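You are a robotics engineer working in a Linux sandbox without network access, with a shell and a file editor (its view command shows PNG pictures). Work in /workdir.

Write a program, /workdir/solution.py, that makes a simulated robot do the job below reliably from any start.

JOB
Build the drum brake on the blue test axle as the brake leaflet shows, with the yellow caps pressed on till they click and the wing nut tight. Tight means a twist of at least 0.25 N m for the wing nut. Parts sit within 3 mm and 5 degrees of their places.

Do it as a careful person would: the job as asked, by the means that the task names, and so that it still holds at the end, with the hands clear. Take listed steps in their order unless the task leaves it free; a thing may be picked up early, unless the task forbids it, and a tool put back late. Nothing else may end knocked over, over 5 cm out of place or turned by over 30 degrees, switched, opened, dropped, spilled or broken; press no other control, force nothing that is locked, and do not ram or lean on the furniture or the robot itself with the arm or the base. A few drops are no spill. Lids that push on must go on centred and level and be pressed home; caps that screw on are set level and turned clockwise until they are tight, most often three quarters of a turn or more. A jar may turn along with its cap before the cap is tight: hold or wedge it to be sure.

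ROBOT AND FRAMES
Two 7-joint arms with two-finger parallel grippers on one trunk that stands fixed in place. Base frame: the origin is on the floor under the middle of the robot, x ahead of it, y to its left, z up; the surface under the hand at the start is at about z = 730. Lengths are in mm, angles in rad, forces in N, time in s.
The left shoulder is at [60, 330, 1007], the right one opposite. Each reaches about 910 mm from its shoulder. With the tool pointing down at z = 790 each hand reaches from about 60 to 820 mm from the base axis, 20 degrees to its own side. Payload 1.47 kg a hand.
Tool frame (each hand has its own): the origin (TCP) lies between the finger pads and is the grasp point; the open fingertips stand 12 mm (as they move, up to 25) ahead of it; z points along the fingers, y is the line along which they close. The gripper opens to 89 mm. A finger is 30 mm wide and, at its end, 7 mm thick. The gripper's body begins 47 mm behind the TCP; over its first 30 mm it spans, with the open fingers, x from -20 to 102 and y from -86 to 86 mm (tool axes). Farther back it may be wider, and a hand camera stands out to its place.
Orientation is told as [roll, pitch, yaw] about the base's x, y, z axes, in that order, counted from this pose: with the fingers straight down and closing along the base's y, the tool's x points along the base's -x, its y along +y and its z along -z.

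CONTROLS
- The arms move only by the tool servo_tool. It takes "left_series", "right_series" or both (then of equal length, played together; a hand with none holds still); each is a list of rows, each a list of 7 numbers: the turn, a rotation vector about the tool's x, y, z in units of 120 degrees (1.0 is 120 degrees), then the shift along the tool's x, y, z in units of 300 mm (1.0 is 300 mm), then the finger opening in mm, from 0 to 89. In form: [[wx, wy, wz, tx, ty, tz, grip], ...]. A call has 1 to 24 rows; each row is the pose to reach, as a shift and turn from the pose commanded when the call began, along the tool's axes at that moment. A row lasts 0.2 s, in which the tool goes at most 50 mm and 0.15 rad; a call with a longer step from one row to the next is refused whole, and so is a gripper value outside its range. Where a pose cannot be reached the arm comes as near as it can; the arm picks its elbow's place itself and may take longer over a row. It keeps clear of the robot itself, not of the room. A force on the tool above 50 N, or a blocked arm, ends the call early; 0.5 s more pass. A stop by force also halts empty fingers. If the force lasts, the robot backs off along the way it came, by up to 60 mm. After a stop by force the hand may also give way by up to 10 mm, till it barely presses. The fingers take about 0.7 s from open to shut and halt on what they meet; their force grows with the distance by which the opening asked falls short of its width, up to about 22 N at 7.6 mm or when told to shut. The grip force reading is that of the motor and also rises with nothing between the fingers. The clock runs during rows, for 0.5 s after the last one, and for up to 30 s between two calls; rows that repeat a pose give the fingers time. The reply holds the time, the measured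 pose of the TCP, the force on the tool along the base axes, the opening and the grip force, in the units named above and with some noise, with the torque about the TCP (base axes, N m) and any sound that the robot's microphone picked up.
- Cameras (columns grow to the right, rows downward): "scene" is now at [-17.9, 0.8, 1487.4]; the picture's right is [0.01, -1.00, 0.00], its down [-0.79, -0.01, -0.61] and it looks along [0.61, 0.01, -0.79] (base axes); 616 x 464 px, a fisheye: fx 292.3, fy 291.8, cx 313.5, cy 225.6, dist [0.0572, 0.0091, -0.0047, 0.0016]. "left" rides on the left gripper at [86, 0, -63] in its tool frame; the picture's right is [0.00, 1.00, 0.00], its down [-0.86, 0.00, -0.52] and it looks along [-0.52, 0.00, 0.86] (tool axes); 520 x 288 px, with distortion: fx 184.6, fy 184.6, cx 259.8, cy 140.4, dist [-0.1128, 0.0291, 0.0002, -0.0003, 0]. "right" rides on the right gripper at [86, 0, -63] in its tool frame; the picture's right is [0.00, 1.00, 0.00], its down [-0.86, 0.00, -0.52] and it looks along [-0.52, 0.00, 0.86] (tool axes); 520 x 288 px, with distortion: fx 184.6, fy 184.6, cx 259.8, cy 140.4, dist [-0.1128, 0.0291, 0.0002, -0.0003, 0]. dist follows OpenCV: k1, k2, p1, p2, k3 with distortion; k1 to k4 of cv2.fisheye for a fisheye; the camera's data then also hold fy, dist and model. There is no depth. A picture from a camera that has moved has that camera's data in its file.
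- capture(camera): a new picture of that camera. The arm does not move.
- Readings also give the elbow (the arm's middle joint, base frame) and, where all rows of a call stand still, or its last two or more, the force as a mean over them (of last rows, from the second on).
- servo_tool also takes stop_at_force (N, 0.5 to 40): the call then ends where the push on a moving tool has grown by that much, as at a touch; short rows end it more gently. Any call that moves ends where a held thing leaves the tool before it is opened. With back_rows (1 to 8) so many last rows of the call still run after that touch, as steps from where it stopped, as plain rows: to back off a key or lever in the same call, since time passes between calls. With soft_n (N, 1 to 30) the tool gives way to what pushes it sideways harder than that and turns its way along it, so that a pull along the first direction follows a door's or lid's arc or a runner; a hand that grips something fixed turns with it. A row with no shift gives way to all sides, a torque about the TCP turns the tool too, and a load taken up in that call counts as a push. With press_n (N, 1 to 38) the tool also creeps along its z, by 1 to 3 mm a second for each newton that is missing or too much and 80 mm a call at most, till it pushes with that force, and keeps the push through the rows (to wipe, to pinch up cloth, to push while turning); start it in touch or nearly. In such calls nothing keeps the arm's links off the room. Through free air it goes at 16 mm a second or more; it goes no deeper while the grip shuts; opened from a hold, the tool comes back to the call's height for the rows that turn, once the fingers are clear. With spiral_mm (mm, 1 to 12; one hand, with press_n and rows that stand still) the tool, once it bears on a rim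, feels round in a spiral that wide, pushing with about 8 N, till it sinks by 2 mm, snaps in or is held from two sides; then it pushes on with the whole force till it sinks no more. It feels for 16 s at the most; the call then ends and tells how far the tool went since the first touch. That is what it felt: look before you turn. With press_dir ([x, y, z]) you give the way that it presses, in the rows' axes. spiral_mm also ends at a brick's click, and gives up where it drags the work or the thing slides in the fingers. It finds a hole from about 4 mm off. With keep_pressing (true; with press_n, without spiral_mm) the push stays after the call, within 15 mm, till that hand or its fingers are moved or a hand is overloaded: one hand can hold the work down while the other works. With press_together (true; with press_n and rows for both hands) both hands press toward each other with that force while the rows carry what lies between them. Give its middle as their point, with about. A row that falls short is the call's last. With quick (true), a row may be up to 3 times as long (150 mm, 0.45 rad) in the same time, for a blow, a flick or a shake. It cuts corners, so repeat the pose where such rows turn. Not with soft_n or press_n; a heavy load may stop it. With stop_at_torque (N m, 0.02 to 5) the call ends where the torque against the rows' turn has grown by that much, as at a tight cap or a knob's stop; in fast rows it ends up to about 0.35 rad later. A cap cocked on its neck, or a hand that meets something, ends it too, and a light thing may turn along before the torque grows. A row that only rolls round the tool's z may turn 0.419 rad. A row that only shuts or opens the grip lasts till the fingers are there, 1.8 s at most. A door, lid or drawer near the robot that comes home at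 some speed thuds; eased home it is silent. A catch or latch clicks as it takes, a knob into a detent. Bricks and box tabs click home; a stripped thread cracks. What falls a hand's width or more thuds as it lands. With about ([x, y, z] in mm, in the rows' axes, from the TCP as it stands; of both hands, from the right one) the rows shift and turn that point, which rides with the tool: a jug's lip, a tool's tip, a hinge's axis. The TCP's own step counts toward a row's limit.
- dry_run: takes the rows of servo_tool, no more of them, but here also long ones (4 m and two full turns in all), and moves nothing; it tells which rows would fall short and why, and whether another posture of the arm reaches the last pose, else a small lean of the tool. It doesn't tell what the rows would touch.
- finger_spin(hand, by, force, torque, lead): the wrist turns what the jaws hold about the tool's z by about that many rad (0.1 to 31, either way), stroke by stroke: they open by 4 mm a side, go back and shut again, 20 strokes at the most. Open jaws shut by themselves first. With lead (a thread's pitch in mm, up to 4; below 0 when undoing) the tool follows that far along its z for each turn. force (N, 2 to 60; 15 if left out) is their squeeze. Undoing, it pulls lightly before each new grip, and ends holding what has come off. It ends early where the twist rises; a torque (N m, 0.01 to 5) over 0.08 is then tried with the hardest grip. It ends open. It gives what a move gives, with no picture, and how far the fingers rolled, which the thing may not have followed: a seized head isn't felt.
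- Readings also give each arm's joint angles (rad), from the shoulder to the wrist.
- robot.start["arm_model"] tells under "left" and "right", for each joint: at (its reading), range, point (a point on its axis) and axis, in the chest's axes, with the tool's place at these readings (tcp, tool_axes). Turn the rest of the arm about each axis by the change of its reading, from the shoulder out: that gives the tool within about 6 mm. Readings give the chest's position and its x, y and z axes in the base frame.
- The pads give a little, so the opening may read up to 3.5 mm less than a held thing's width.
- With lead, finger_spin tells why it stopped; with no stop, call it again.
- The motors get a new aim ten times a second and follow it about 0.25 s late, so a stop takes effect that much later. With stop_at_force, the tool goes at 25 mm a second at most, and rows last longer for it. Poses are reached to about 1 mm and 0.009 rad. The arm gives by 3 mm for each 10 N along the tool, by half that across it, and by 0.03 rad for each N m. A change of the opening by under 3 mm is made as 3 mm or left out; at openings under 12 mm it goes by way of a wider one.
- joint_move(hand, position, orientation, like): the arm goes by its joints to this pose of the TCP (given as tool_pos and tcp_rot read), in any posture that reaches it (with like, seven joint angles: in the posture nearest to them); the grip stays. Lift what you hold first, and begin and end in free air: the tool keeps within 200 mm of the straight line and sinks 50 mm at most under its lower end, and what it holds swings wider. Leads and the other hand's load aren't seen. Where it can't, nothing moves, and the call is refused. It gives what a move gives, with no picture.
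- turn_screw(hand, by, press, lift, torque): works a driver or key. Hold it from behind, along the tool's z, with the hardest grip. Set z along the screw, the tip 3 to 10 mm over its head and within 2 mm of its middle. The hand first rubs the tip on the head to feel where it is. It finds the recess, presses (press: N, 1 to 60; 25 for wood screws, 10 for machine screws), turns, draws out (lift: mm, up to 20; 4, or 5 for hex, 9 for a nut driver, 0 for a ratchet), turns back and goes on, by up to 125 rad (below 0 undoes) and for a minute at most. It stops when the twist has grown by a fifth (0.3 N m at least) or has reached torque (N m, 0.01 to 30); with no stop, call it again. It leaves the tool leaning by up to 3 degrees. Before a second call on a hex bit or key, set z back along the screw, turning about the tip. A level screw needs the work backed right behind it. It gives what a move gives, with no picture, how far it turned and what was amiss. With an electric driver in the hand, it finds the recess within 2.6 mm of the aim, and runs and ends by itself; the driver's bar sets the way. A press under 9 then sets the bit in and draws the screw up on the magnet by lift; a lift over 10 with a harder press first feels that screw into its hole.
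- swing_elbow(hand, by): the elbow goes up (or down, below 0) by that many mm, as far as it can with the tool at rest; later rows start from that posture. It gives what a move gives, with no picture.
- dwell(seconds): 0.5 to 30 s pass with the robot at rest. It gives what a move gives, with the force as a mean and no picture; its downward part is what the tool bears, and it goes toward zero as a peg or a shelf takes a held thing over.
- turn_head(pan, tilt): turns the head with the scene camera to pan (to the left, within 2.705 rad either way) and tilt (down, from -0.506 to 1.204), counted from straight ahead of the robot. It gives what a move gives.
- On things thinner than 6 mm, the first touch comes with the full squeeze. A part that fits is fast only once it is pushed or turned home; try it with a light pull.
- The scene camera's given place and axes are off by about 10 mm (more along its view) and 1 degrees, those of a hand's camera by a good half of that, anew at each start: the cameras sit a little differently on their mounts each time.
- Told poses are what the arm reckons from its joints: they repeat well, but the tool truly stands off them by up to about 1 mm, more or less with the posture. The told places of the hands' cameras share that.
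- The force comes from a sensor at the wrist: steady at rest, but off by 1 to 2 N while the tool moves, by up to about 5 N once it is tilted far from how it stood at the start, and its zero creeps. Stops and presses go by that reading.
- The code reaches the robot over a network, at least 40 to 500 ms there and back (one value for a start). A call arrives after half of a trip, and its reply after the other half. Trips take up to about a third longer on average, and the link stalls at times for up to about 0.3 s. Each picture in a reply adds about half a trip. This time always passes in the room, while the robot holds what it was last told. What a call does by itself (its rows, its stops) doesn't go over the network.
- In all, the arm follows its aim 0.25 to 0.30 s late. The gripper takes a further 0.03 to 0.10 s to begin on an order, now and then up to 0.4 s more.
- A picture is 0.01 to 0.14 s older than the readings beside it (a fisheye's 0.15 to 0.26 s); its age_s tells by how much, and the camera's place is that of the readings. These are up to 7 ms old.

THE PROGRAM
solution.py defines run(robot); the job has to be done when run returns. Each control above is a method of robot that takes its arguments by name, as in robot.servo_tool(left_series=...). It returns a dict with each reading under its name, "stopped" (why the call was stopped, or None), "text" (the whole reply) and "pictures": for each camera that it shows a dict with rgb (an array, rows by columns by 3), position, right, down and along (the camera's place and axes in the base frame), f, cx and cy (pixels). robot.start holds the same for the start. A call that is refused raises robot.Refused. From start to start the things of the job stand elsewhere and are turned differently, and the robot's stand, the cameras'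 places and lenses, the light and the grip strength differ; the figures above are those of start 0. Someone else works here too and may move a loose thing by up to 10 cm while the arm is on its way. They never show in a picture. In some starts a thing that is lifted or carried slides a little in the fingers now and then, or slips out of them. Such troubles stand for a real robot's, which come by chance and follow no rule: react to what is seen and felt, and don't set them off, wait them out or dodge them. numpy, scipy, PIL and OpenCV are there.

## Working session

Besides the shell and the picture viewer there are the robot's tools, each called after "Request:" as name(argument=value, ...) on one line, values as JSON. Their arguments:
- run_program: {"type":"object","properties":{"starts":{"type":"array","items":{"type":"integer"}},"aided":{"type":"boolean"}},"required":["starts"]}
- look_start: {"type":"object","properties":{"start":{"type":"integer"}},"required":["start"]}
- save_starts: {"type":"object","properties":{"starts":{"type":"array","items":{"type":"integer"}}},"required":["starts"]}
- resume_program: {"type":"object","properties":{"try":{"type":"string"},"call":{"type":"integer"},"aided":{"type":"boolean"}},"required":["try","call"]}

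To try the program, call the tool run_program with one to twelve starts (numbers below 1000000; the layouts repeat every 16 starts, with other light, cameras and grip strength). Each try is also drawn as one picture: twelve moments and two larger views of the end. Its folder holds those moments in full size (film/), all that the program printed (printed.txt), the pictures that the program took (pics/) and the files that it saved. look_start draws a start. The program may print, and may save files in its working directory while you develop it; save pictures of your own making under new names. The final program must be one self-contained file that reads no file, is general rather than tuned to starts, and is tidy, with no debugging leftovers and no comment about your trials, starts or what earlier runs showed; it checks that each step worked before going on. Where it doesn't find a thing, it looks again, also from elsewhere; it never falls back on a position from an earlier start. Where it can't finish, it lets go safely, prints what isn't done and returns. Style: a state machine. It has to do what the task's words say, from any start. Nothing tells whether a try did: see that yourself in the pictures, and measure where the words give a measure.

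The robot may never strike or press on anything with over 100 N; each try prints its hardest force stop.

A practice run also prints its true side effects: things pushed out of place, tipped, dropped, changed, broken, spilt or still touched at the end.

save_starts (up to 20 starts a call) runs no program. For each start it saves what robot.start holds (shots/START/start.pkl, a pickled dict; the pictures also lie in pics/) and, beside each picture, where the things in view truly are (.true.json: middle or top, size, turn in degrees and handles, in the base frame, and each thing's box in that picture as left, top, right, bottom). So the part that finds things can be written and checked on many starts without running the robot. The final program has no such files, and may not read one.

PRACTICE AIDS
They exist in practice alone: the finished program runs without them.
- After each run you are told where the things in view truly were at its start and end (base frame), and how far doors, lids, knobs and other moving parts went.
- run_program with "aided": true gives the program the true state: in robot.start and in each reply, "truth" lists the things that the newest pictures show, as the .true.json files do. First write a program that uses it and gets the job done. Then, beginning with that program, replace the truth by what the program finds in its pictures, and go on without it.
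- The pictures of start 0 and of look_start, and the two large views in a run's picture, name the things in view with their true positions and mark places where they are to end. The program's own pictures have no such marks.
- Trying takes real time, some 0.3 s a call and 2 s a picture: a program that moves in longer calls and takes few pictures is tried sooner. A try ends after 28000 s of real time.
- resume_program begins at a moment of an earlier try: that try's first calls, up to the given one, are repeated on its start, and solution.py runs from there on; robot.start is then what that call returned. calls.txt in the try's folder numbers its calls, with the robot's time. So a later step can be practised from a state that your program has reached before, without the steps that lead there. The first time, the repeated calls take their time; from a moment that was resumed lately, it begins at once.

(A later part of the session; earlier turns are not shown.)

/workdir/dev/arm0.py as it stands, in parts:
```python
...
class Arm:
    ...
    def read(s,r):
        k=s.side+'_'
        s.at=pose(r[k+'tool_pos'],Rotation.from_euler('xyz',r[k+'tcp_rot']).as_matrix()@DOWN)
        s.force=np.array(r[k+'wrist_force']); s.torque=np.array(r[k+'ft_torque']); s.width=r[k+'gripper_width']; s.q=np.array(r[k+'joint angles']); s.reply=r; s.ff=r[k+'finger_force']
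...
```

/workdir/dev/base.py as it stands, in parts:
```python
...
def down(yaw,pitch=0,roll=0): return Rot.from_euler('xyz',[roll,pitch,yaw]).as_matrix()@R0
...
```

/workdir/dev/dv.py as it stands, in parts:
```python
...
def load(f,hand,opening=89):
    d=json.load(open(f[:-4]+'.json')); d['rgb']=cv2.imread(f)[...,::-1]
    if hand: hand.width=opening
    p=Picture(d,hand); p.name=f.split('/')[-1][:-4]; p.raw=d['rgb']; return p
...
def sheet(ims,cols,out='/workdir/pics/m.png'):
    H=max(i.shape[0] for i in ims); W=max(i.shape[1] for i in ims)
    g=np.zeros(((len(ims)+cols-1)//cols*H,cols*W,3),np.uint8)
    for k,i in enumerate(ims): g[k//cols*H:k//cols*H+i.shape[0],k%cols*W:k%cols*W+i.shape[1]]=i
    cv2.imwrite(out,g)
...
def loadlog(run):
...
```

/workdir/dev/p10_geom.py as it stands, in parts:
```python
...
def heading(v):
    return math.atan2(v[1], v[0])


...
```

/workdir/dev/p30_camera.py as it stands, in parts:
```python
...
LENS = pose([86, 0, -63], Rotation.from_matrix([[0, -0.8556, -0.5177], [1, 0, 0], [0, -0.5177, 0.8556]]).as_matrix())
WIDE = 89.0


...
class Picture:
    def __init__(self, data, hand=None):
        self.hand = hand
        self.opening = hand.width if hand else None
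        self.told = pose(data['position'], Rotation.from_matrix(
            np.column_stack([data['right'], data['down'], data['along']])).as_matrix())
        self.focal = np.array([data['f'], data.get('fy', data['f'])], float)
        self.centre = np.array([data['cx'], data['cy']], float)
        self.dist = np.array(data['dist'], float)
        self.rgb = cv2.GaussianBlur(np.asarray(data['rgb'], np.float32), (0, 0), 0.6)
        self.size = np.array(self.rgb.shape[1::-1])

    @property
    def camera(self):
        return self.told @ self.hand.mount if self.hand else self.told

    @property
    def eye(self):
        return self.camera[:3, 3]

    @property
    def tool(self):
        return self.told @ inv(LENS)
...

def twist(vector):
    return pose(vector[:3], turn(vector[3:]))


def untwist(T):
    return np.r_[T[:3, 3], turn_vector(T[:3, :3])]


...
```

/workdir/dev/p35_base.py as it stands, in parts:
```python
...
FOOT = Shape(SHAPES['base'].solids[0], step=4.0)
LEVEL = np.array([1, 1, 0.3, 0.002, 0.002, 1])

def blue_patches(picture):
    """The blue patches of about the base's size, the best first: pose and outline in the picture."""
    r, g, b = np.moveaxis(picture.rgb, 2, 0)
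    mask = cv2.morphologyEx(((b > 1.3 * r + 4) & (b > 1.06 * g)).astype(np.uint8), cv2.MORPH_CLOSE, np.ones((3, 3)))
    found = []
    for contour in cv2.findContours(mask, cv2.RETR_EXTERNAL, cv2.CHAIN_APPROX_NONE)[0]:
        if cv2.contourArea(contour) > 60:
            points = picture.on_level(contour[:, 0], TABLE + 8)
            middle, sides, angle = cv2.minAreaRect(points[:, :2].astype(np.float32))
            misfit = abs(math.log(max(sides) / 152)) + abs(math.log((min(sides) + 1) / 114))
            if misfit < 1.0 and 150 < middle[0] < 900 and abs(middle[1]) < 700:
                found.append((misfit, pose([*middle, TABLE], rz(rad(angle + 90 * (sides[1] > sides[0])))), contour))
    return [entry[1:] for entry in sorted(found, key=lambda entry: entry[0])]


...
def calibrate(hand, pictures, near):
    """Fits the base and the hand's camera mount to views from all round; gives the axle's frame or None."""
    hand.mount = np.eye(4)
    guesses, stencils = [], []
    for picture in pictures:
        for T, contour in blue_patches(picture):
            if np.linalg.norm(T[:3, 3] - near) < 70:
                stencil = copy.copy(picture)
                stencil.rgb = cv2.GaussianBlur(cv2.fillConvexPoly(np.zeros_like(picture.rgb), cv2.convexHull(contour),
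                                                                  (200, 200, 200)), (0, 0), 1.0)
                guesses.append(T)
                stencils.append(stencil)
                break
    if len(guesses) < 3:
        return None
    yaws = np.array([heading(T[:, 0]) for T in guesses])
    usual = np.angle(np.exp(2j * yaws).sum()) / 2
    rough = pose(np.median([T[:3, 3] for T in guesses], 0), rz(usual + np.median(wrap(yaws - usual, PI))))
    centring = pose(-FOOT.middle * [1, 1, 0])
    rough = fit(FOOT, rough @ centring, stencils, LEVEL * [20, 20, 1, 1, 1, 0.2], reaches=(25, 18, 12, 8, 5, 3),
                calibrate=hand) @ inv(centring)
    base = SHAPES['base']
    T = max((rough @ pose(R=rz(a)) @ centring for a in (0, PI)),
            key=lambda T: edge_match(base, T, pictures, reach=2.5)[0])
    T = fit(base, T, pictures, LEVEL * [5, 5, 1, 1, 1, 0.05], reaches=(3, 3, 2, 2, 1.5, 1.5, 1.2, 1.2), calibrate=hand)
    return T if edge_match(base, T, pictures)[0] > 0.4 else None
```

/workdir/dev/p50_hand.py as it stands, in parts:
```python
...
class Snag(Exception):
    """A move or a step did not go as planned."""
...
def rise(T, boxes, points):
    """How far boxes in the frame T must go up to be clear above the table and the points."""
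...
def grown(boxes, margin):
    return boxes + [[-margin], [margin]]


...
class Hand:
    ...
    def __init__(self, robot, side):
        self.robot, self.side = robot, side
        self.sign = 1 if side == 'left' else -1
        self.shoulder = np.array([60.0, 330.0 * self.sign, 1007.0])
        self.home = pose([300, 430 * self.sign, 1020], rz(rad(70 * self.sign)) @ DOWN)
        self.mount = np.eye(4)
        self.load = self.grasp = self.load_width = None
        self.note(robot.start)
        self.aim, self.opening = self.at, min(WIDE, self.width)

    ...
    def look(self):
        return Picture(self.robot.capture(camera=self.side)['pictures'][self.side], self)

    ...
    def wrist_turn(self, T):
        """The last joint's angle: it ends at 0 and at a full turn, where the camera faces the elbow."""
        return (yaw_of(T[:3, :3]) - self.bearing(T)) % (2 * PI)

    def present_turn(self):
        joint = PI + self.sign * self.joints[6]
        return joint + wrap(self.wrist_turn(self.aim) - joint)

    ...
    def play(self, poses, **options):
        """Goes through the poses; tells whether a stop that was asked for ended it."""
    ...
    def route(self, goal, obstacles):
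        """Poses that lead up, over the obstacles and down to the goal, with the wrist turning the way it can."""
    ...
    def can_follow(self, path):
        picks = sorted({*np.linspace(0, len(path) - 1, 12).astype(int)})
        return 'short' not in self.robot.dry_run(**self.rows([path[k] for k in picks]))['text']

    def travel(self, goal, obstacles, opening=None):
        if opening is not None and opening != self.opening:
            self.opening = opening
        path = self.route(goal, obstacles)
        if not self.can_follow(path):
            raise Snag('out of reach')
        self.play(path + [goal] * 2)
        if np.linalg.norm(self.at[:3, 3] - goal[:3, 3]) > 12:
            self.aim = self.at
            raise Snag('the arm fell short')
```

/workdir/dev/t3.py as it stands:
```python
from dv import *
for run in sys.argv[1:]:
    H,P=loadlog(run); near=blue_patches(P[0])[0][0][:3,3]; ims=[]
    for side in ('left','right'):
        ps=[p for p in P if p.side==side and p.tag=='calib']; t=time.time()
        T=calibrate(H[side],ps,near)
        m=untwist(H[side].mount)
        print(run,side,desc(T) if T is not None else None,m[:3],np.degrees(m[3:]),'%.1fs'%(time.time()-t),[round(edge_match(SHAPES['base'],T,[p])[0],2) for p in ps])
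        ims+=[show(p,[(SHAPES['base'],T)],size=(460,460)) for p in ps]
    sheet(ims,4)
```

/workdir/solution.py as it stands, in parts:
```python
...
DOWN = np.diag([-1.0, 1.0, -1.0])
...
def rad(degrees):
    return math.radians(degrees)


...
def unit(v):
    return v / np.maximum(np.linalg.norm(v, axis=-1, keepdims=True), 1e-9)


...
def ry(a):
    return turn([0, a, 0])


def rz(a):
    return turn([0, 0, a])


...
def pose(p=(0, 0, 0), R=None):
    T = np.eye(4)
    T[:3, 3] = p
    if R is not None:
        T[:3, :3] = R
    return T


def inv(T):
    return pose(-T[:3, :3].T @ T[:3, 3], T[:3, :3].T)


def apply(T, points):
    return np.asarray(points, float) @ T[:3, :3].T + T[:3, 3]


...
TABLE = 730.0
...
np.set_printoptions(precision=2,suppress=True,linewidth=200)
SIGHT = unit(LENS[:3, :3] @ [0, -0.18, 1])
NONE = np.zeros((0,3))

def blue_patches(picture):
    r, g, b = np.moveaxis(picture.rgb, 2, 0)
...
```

View /workdir/pics/m.png

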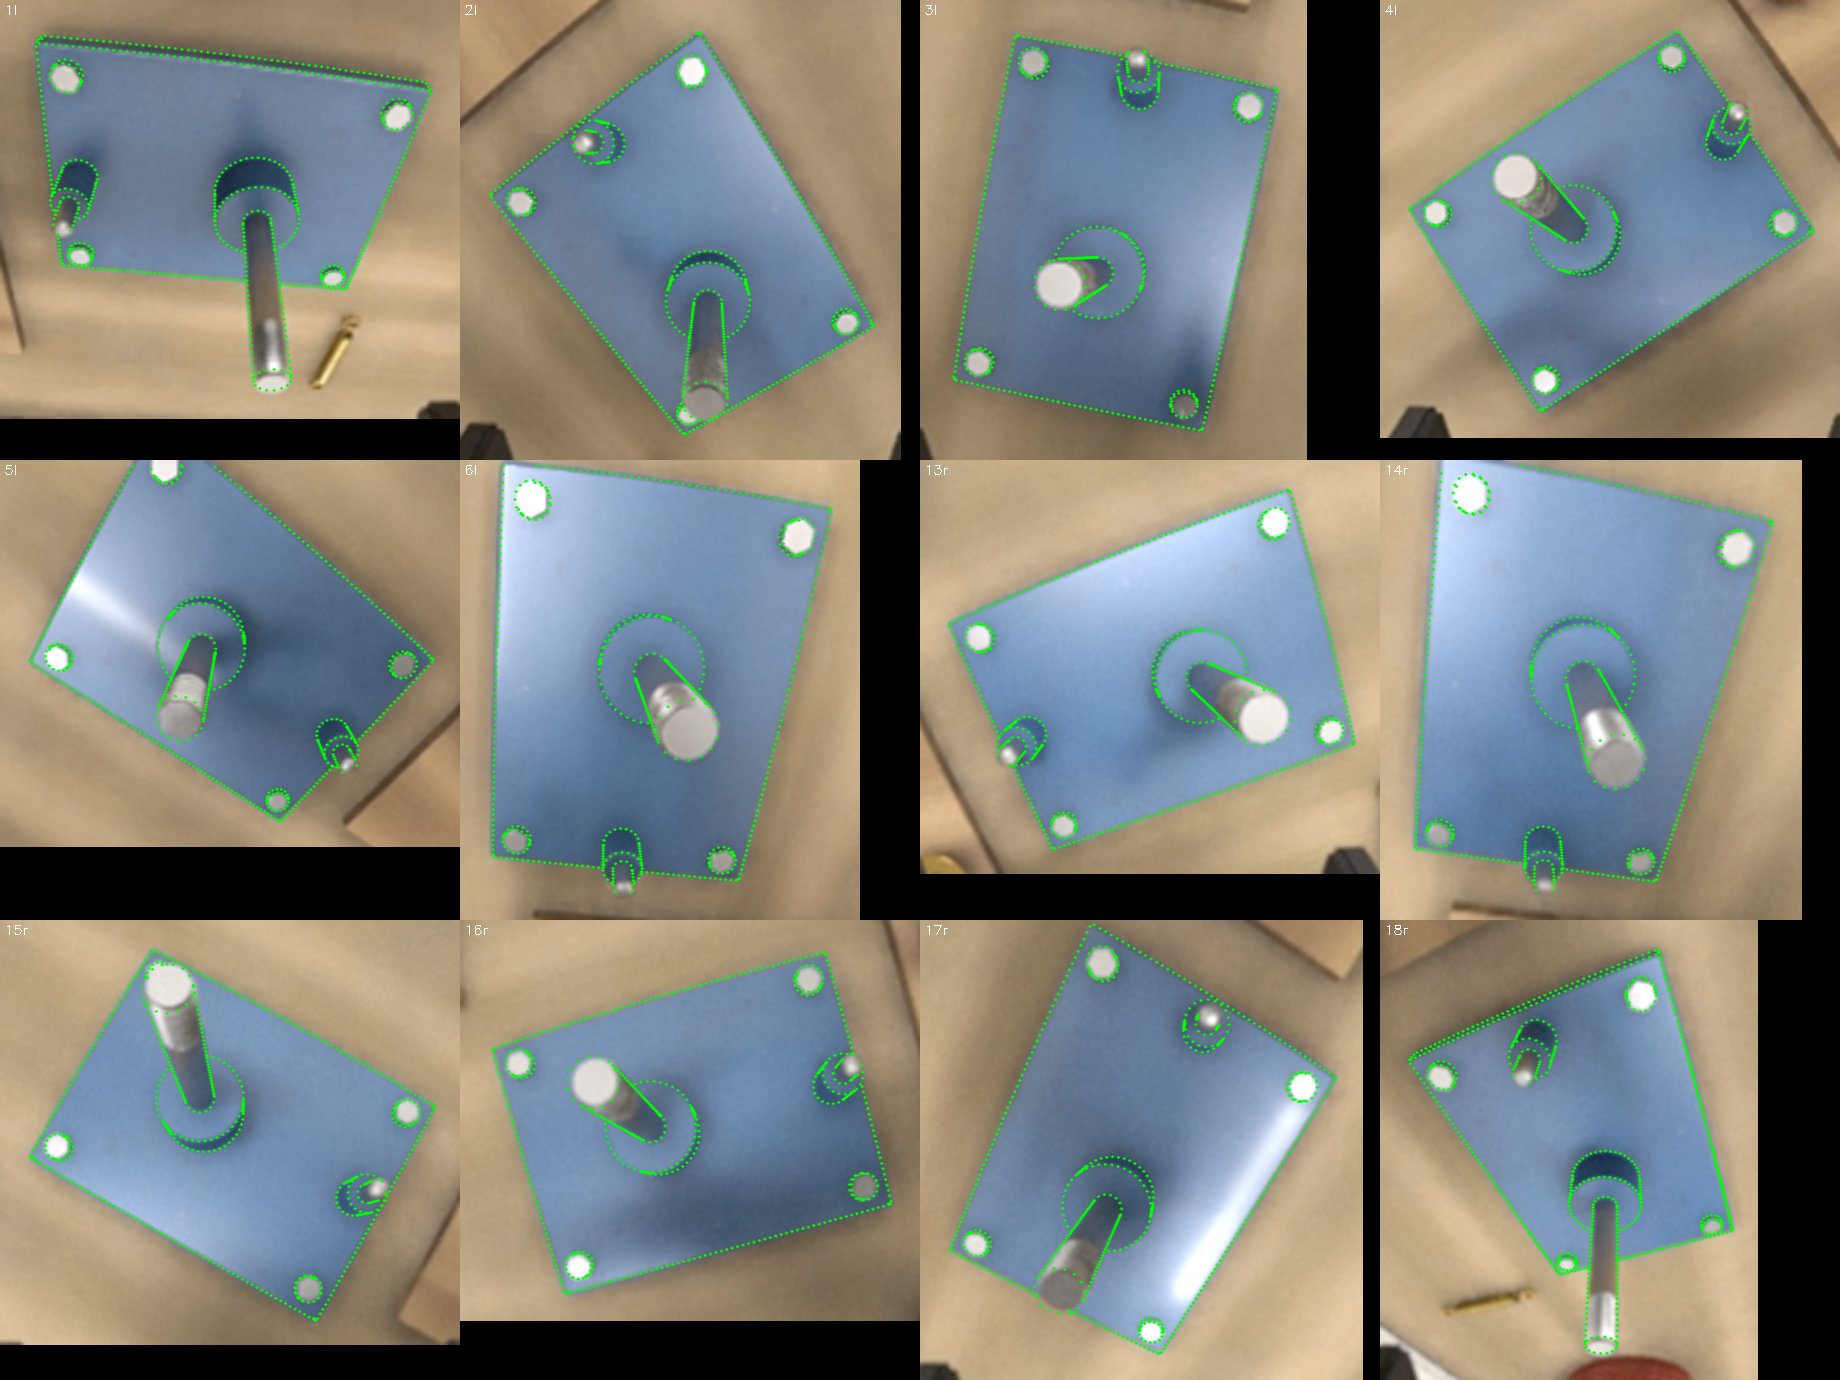

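```bash
cd /workdir/dev; cat > t4.py <<'E'
from dv import *
H,P=loadlog('019_start17'); near=blue_patches(P[0])[0][0][:3,3]
for p in P[1:]:
    if p.tag=='calib': print(p.name,[(T[:2,3].round(),round(math.degrees(heading(T[:,0])))) for T,c in blue_patches(p)])
for k in range(16):
    d=json.load(open(glob.glob(f'/workdir/shots/{k}/pics/*left.json')[0])); e=json.load(open(glob.glob(f'/workdir/shots/{k}/pics/*right.json')[0])); print(k,d['f'],d['cx'],d['cy'],d['dist'][:2],e['f'],e['cx'])
E
python3 t4.py
```

```text
1l [(array([373., -23.]), 89)]
2l [(array([410., -27.]), 90)]
3l [(array([411., -64.]), 1)]
4l [(array([416., -57.]), 4)]
5l [(array([420., -28.]), 179)]
6l [(array([406., -43.]), 180)]
13r [(array([410., -19.]), 89)]
14r [(array([406., -19.]), 90)]
15r [(array([406., -13.]), 90)]
16r [(array([409., -11.]), 90)]
17r [(array([433., -31.]), 98)]
18r [(array([413., -16.]), 90)]
0 184.6 259.8 140.4 [-0.1128, 0.0291] 184.6 259.8
1 184.6 259.8 140.4 [-0.1128, 0.0291] 184.6 259.8
2 184.6 259.8 140.4 [-0.1128, 0.0291] 184.6 259.8
3 184.6 259.8 140.4 [-0.1128, 0.0291] 184.6 259.8
4 184.6 259.8 140.4 [-0.1128, 0.0291] 184.6 259.8
5 184.6 259.8 140.4 [-0.1128, 0.0291] 184.6 259.8
6 184.6 259.8 140.4 [-0.1128, 0.0291] 184.6 259.8
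7 184.6 259.8 140.4 [-0.1128, 0.0291] 184.6 259.8
8 184.6 259.8 140.4 [-0.1128, 0.0291] 184.6 259.8
9 184.6 259.8 140.4 [-0.1128, 0.0291] 184.6 259.8
10 184.6 259.8 140.4 [-0.1128, 0.0291] 184.6 259.8
11 184.6 259.8 140.4 [-0.1128, 0.0291] 184.6 259.8
12 184.6 259.8 140.4 [-0.1128, 0.0291] 184.6 259.8
13 184.6 259.8 140.4 [-0.1128, 0.0291] 184.6 259.8
14 184.6 259.8 140.4 [-0.1128, 0.0291] 184.6 259.8
15 184.6 259.8 140.4 [-0.1128, 0.0291] 184.6 259.8
```

```bash
cd /workdir/dev; ls ../shots/1/pics; cat > t5.py <<'E'
from dv import *
img=np.full((900,1000,3),255,np.uint8)
def truth(k):
    out={}
    for f in glob.glob(f'/workdir/shots/{k}/pics/*.true.json'):
        d=json.load(open(f))
        for t in (d if isinstance(d,list) else d.get('things',d)): out[(t['name'],tuple(t['centre']))]=t
    return list(out.values())
for k in range(16):
    p=load(glob.glob(f'/workdir/shots/{k}/pics/*scene.png')[0],None); b=blue_patches(p); 
    c=b[0][0][:3,3] if b else None
    ts=truth(k); bd=[t for t in ts if 'board' in t['name']][0]
    print(k,len(b),c.round()[:2] if b else None,round(math.degrees(heading(b[0][0][:,0]))),'n',len(ts),'board',bd['centre'][:2],bd['yaw'],[t['name'] for t in ts if t['name'].split()[-1] not in 'plate cam shoe spring sleeve drum washer cap nut board leaflet'])
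    for t in ts:
        d=np.array(t['centre'])-c; n=t['name'].split()[-1]
        u=(int(500-d[1]),int(450-d[0])); cv2.circle(img,u,3,(0,0,255),-1); cv2.putText(img,n[:3]+str(k),u,0,0.33,(0,0,0),1)
for x in range(0,1000,100): cv2.line(img,(x,0),(x,900),(200,200,200),1)
for y in range(50,900,100): cv2.line(img,(0,y),(1000,y),(200,200,200),1)
cv2.rectangle(img,(500-76,450-57),(576,507),(255,0,0),1)
cv2.imwrite('/workdir/pics/m.png',img)
E
python3 t5.py
```

```text
000_left.json
000_left.png
000_left.true.json
000_right.json
000_right.png
000_right.true.json
000_scene.json
000_scene.png
000_scene.true.json
0 1 [456.  36.] 91 n 14 board [523.0, -179.0] -91.0 []
1 1 [420. -24.] 91 n 15 board [469.0, -242.0] -85.0 []
2 1 [412. -15.] 92 n 15 board [478.0, -239.0] -88.0 []
3 1 [397.  74.] 90 n 16 board [446.0, -135.0] -88.0 ['red tape gun']
4 1 [638. -25.] 90 n 15 board [660.0, -235.0] -90.0 ['red tape gun']
5 1 [530. -96.] 24 n 14 board [512.0, -300.0] -92.0 []
6 1 [468. 128.] 91 n 14 board [522.0, -76.0] -91.0 []
7 1 [537. -17.] 89 n 13 board [560.0, -235.0] -90.0 []
8 1 [553. -76.] 90 n 14 board [625.0, -291.0] -87.0 []
9 1 [601.  79.] 91 n 14 board [648.0, -122.0] -89.0 []
10 1 [546.  -5.] 90 n 14 board [610.0, -235.0] -90.0 []
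11 1 [505.  97.] 91 n 15 board [514.0, -153.0] -94.0 ['red tape gun']
12 1 [547.  -9.] 89 n 15 board [632.0, -221.0] -85.0 ['red tape gun']
13 1 [460.  -5.] 90 n 14 board [510.0, -235.0] -90.0 []
14 1 [475. 105.] 90 n 15 board [510.0, -135.0] -90.0 []
15 1 [511. -88.] 91 n 14 board [560.0, -285.0] -90.0 []
```

View /workdir/pics/m.png

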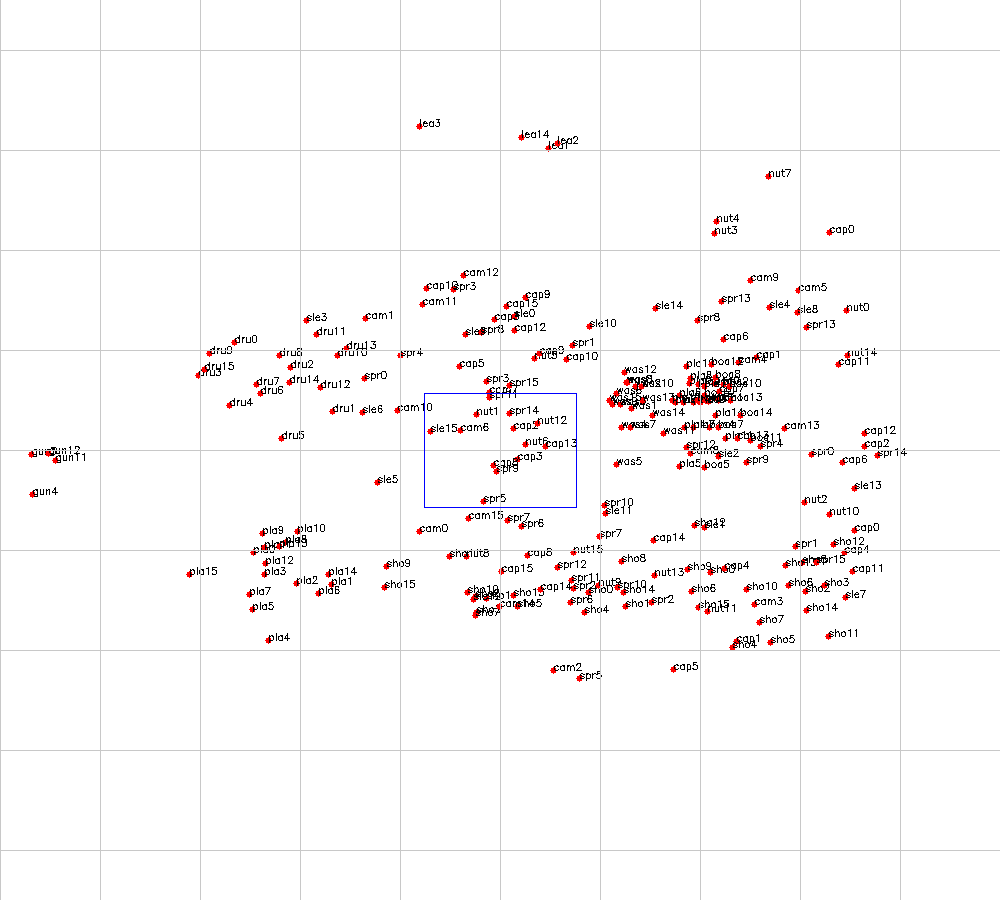

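```bash
cd /workdir/dev; cat > t6.py <<'E'
from dv import *
# chroma of wood / blue / others in several starts
ims=[]
for run in ('019_start17','019_start20'):
    H,P=loadlog(run)
    for p in (P[3],P[9],P[15],P[-3]):
        L=np.log(p.rgb+4); u=L[...,0]-L[...,1]; v=L[...,2]-L[...,1]
        m=p.unmasked&(p.rgb[...,1]>60)&(v<-0.15)&(u>0.03)
        u0,v0,g0=np.median(u[m]),np.median(v[m]),np.median(p.rgb[...,1][m]); print(run,p.name,round(u0,3),round(v0,3),g0)
        a=np.clip(128+(u-u0)*400,0,255); b=np.clip(128+(v-v0)*300,0,255)
        ims+=[p.raw[...,::-1].copy(),np.dstack([a]*3).astype(np.uint8),np.dstack([b]*3).astype(np.uint8)]
sheet(ims[:12:]+ims[15:18]+ims[21:],3)
E
python3 t6.py
```

```text
019_start17 3l 0.239 -0.384 132.1041
019_start17 9l 0.247 -0.391 137.027
019_start17 15r 0.229 -0.389 133.49393
019_start17 21r 0.227 -0.385 125.03814
019_start20 3l 0.172 -0.295 128.92764
019_start20 9l 0.172 -0.287 147.06247
019_start20 15r 0.159 -0.291 144.01541
019_start20 22r 0.161 -0.292 136.82018
```

View /workdir/pics/m.png

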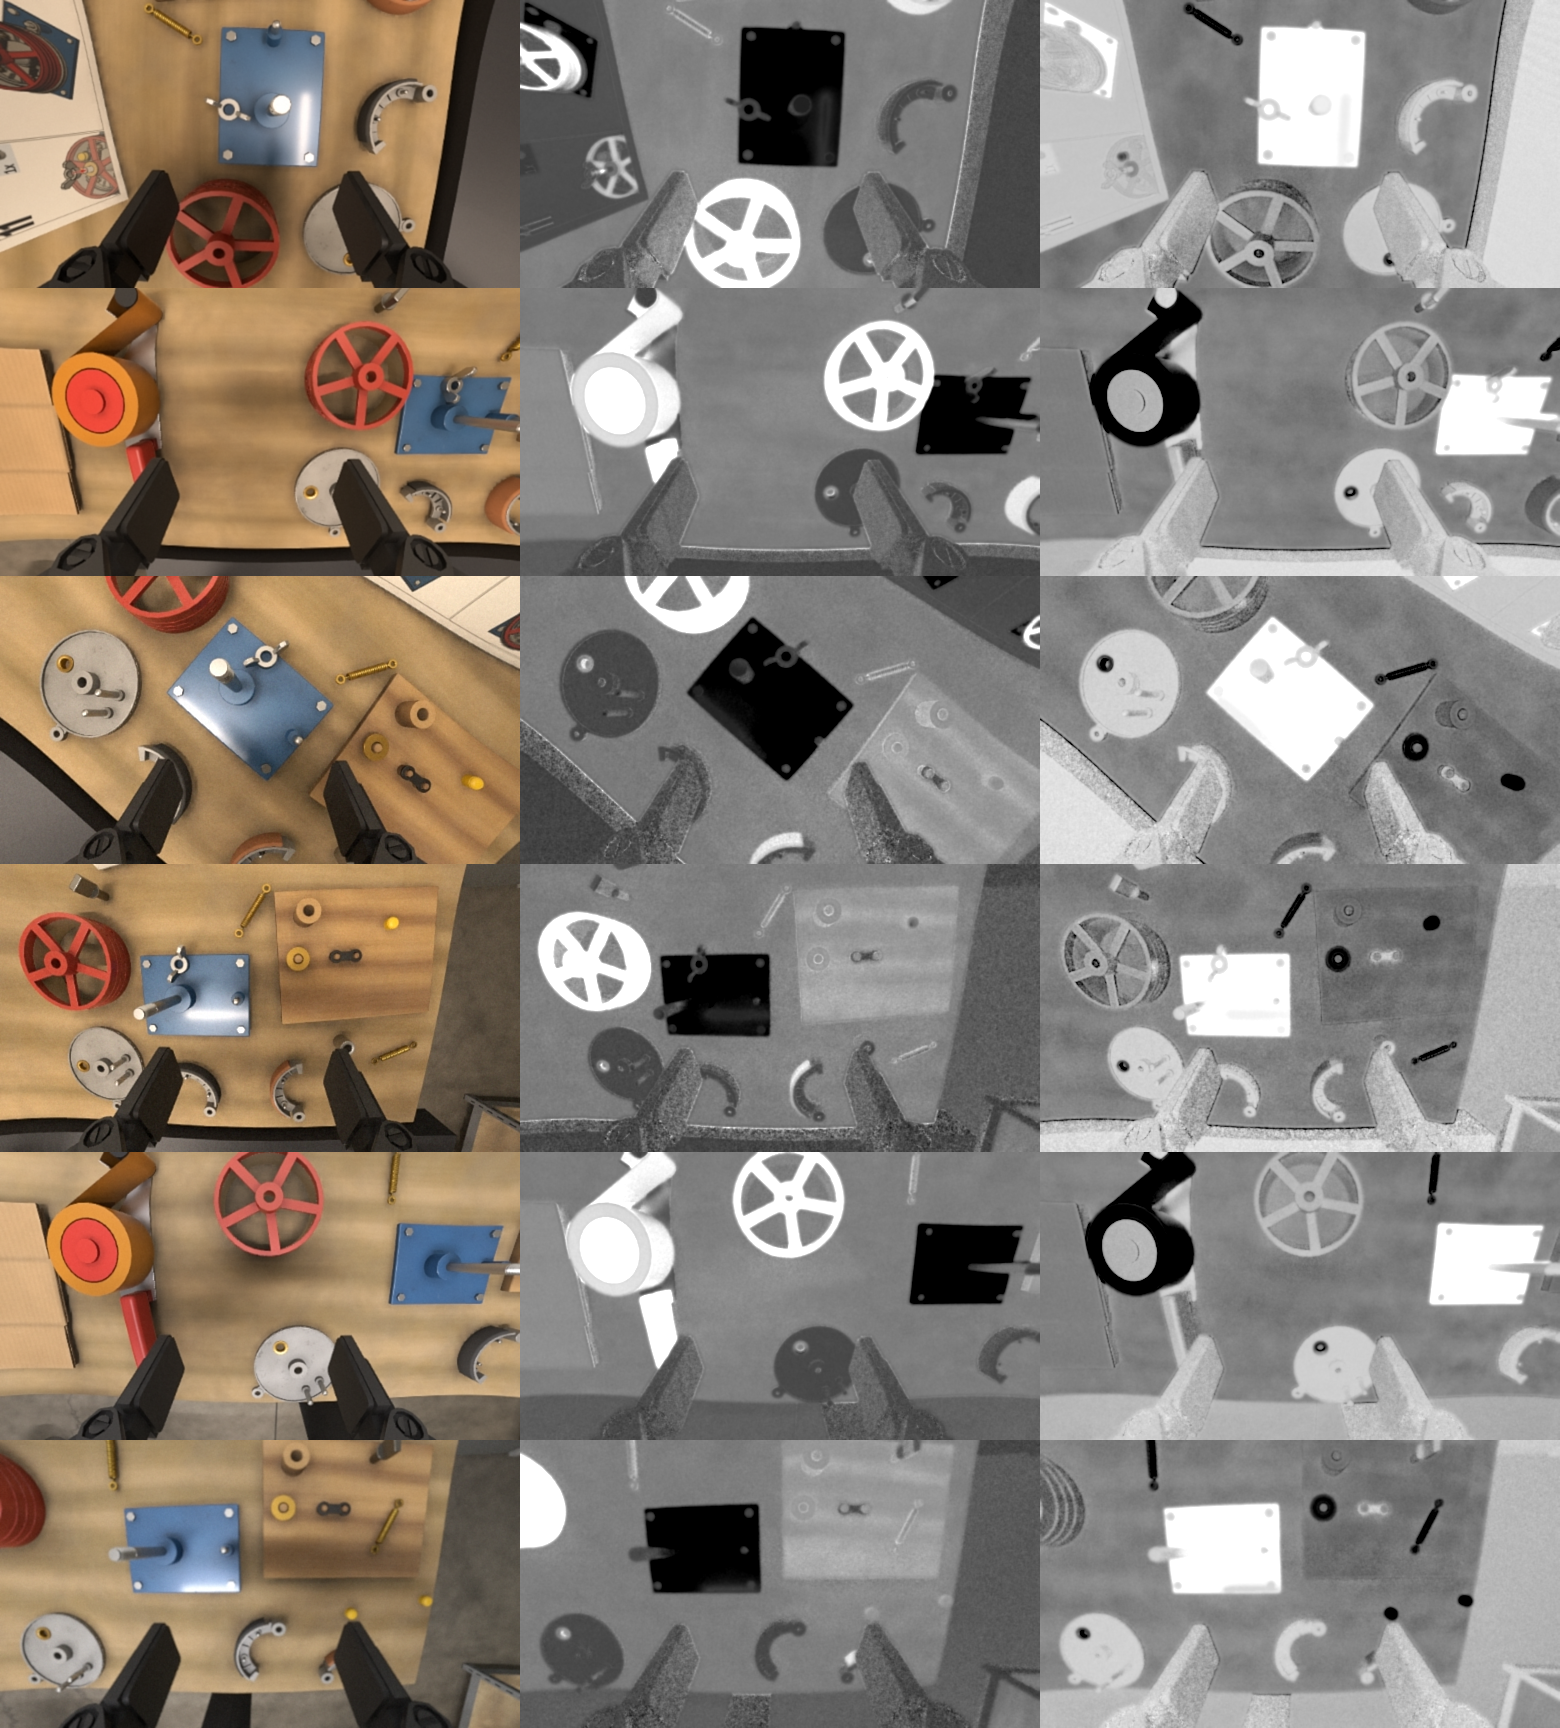

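```bash
cd /workdir/dev; python3 - <<'E'
import re
s=open('p30_camera.py').read()
s=s.replace('''        self.size = np.array(self.rgb.shape[1::-1])
''','''        self.size = np.array(self.rgb.shape[1::-1])

    def logs(self):
        """For each pixel: how red, how blue and how bright it is, as logarithms."""
        r, g, b = np.moveaxis(np.log(self.rgb + 4), 2, 0)
        return np.dstack([r - g, b - g, g])

    @cached_property
    def colours(self):
        """The logs as they differ from those of the wooden table, which takes out the cast of the light."""
        return self.logs() - (self.hand.wood if self.hand else wood_colour([self]))
''')
s=s.replace('''def twist(vector):''','''def wood_colour(pictures):
    logs = np.vstack([picture.logs()[::3, ::3].reshape(-1, 3) for picture in pictures])
    warmth = logs[:, 0] - logs[:, 1]
    bright = logs[:, 2] > np.percentile(logs[:, 2], 95) - 1
    return np.median(logs[bright & (warmth > 0.2) & (warmth < 0.95)], 0)


def twist(vector):''')
open('p30_camera.py','w').write(s)
s=open('p35_base.py').read()
s=s.replace('''    r, g, b = np.moveaxis(picture.rgb, 2, 0)
    mask = cv2.morphologyEx(((b > 1.3 * r + 4) & (b > 1.06 * g)).astype(np.uint8), cv2.MORPH_CLOSE, np.ones((3, 3)))
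''','''    red, blue, _ = np.moveaxis(picture.colours, 2, 0)
    mask = cv2.morphologyEx((blue - red > 0.72).astype(np.uint8), cv2.MORPH_CLOSE, np.ones((3, 3)))
''')
s=s.replace("LEVEL = np.array([1, 1, 0.3, 0.002, 0.002, 1])","LEVEL = np.array([1, 1, 0.01, 1e-4, 1e-4, 1])")
s=s.replace("    hand.mount = np.eye(4)\n","    hand.mount, hand.wood = np.eye(4), wood_colour(pictures)\n")
open('p35_base.py','w').write(s)
s=open('p50_hand.py').read()
s=s.replace("        self.mount = np.eye(4)\n","        self.mount, self.wood, self.axle = np.eye(4), None, None\n")
s+='''
    def view(self, target, distance, obstacles, stances):
        """Takes a picture of a point from the cheapest stance that the arm can take, or gives None.

        A stance is a cost, the tool's yaw and its pitch; the pitch STEEP looks straight down."""
        present, boxes, choices = self.present_turn(), grown(self.boxes(), 14.0), []
        for cost, yaw, pitch in stances:
            R = rz(yaw) @ ry(pitch) @ DOWN
            T = pose(target - R @ (LENS[:3, 3] + distance * SIGHT), R)
            slack = self.slack(T)
            if slack > 0:
                choices.append((cost + 0.25 * abs(self.wrist_turn(T) - present) + 0.02 * max(0, 30 - slack), T))
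        tries = 0
        for _, T in sorted(choices, key=lambda choice: choice[0]):
            if tries < 8 and rise(T, boxes, obstacles) <= 0:
                tries += 1
                if self.reach(T, obstacles):
                    return self.look()
        return None
'''
s=s.replace('''    def travel(self, goal, obstacles, opening=None):
        if opening is not None and opening != self.opening:
            self.opening = opening
        path = self.route(goal, obstacles)
        if not self.can_follow(path):
            raise Snag('out of reach')
        self.play(path + [goal] * 2)
        if np.linalg.norm(self.at[:3, 3] - goal[:3, 3]) > 12:
            self.aim = self.at
            raise Snag('the arm fell short')
''','''    def reach(self, goal, obstacles):
        """Goes over the obstacles to the goal; tells whether the arm could."""
        path = self.route(goal, obstacles)
        if not self.can_follow(path):
            return False
        self.play(path + [goal] * 2)
        error = untwist(inv(goal) @ self.at)
        if np.linalg.norm(error[:3]) > 12 or np.linalg.norm(error[3:]) > 0.1:
            self.aim = self.at
            return False
        return True
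''')
open('p50_hand.py','w').write(s)
s=open('p30_camera.py').read()
s=s.replace("WIDE = 89.0\n","SIGHT = unit(LENS[:3, :3] @ [0, -0.18, 1])\nSTEEP = math.atan2(-SIGHT[0], SIGHT[2])\nWIDE = 89.0\n")
open('p30_camera.py','w').write(s)
E
python3 t3.py 019_start20 019_start17
cat > x_survey.py <<'E'

np.set_printoptions(precision=2,suppress=True,linewidth=200)
NONE = np.zeros((0,3))

def run(robot):
    import pickle
    L,R=Hand(robot,'left'),Hand(robot,'right')
    log=[]; tag=['scene']
    cap=robot.capture
    class Rob:
        def __getattr__(s,n): return getattr(robot,n)
        def capture(s,camera):
            r=robot.capture(camera=camera); log.append((tag[0],None if camera=='scene' else camera,88.8,r['pictures'][camera])); return r
    rob=Rob(); L.robot=R.robot=rob
    for h in (L,R): h.reach(h.home,NONE)
    c=blue_patches(Picture(rob.capture(camera='scene')['pictures']['scene']))[0][0]
    target=c[:3,3]+[0,0,35]
    obs=apply(c,[[x,y,112] for x in(-15,15) for y in(-5,5)])
    for h in (L,R):
        b=heading(target-h.shoulder); tag[0]='calib'; ps=[]
        for tau,pitch,dist in ((40,-15,200),(90,5,170),(135,30,190),(180,10,165),(250,-10,190),(310,15,170))[::h.sign]:
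            p=h.view(target,dist,obs,[(abs(e)/10+abs(a)/15,b+rad(tau+a),rad(pitch+e)) for e in range(-40,41,10) for a in (-30,-15,0,15,30)])
            if p is None: print('none',h.side,tau)
            else: ps.append(p)
        A=calibrate(h,ps,c[:3,3]); m=untwist(h.mount); print(h.side,A[:3,3],round(math.degrees(heading(A[:,0])),2),m[:3],np.degrees(m[3:]))
        tag[0]='survey'
        for x,y in [(-160,70),(-160,210),(-160,340),(0,340),(0,210),(0,70),(170,70),(170,210),(170,340)]:
            tg=np.array([A[0,3]+x,A[1,3]-15+h.sign*y,TABLE+10])
            p=h.view(tg,250,obs,[(abs(e)/12+abs(math.sin(rad(yaw)))*0.7,rad(yaw),STEEP+rad(e)) for yaw in range(0,360,15) for e in (-24,-12,0,12,24)])
            if p is None: print('none',h.side,x,y)
        if not h.reach(h.home,obs): print('home?')
    pickle.dump(log,open('log.pkl','wb'))
E
cat p[0-9][0-9]_*.py x_survey.py > ../solution.py
```

```text
019_start20 left [609.38   1.4  729.99] rpy [ -0.     0.   -90.16] [2.65 0.12 2.43] [-0.11 -0.01  0.06] 1.8s [np.float64(0.81), np.float64(0.75), np.float64(0.73), np.float64(0.76), np.float64(0.65), np.float64(0.74)]
019_start20 right [609.45   2.07 730.  ] rpy [ -0.    -0.   -89.94] [ 1.84  2.72 10.04] [0.37 0.26 0.23] 1.0s [np.float64(0.78), np.float64(0.72), np.float64(0.76), np.float64(0.72), np.float64(0.71), np.float64(0.79)]
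019_start17 left [409.01  -0.33 729.99] rpy [ -0.    -0.   -89.63] [0.34 8.62 9.27] [-0.44  0.87 -0.76] 1.2s [np.float64(0.74), np.float64(0.76), np.float64(0.76), np.float64(0.71), np.float64(0.68), np.float64(0.69)]
019_start17 right [409.79   0.16 730.  ] rpy [  0.     0.   -90.28] [ 4.78 -1.59  0.38] [-0.18 -0.27 -0.09] 1.0s [np.float64(0.72), np.float64(0.78), np.float64(0.77), np.float64(0.76), np.float64(0.75), np.float64(0.8)]
```

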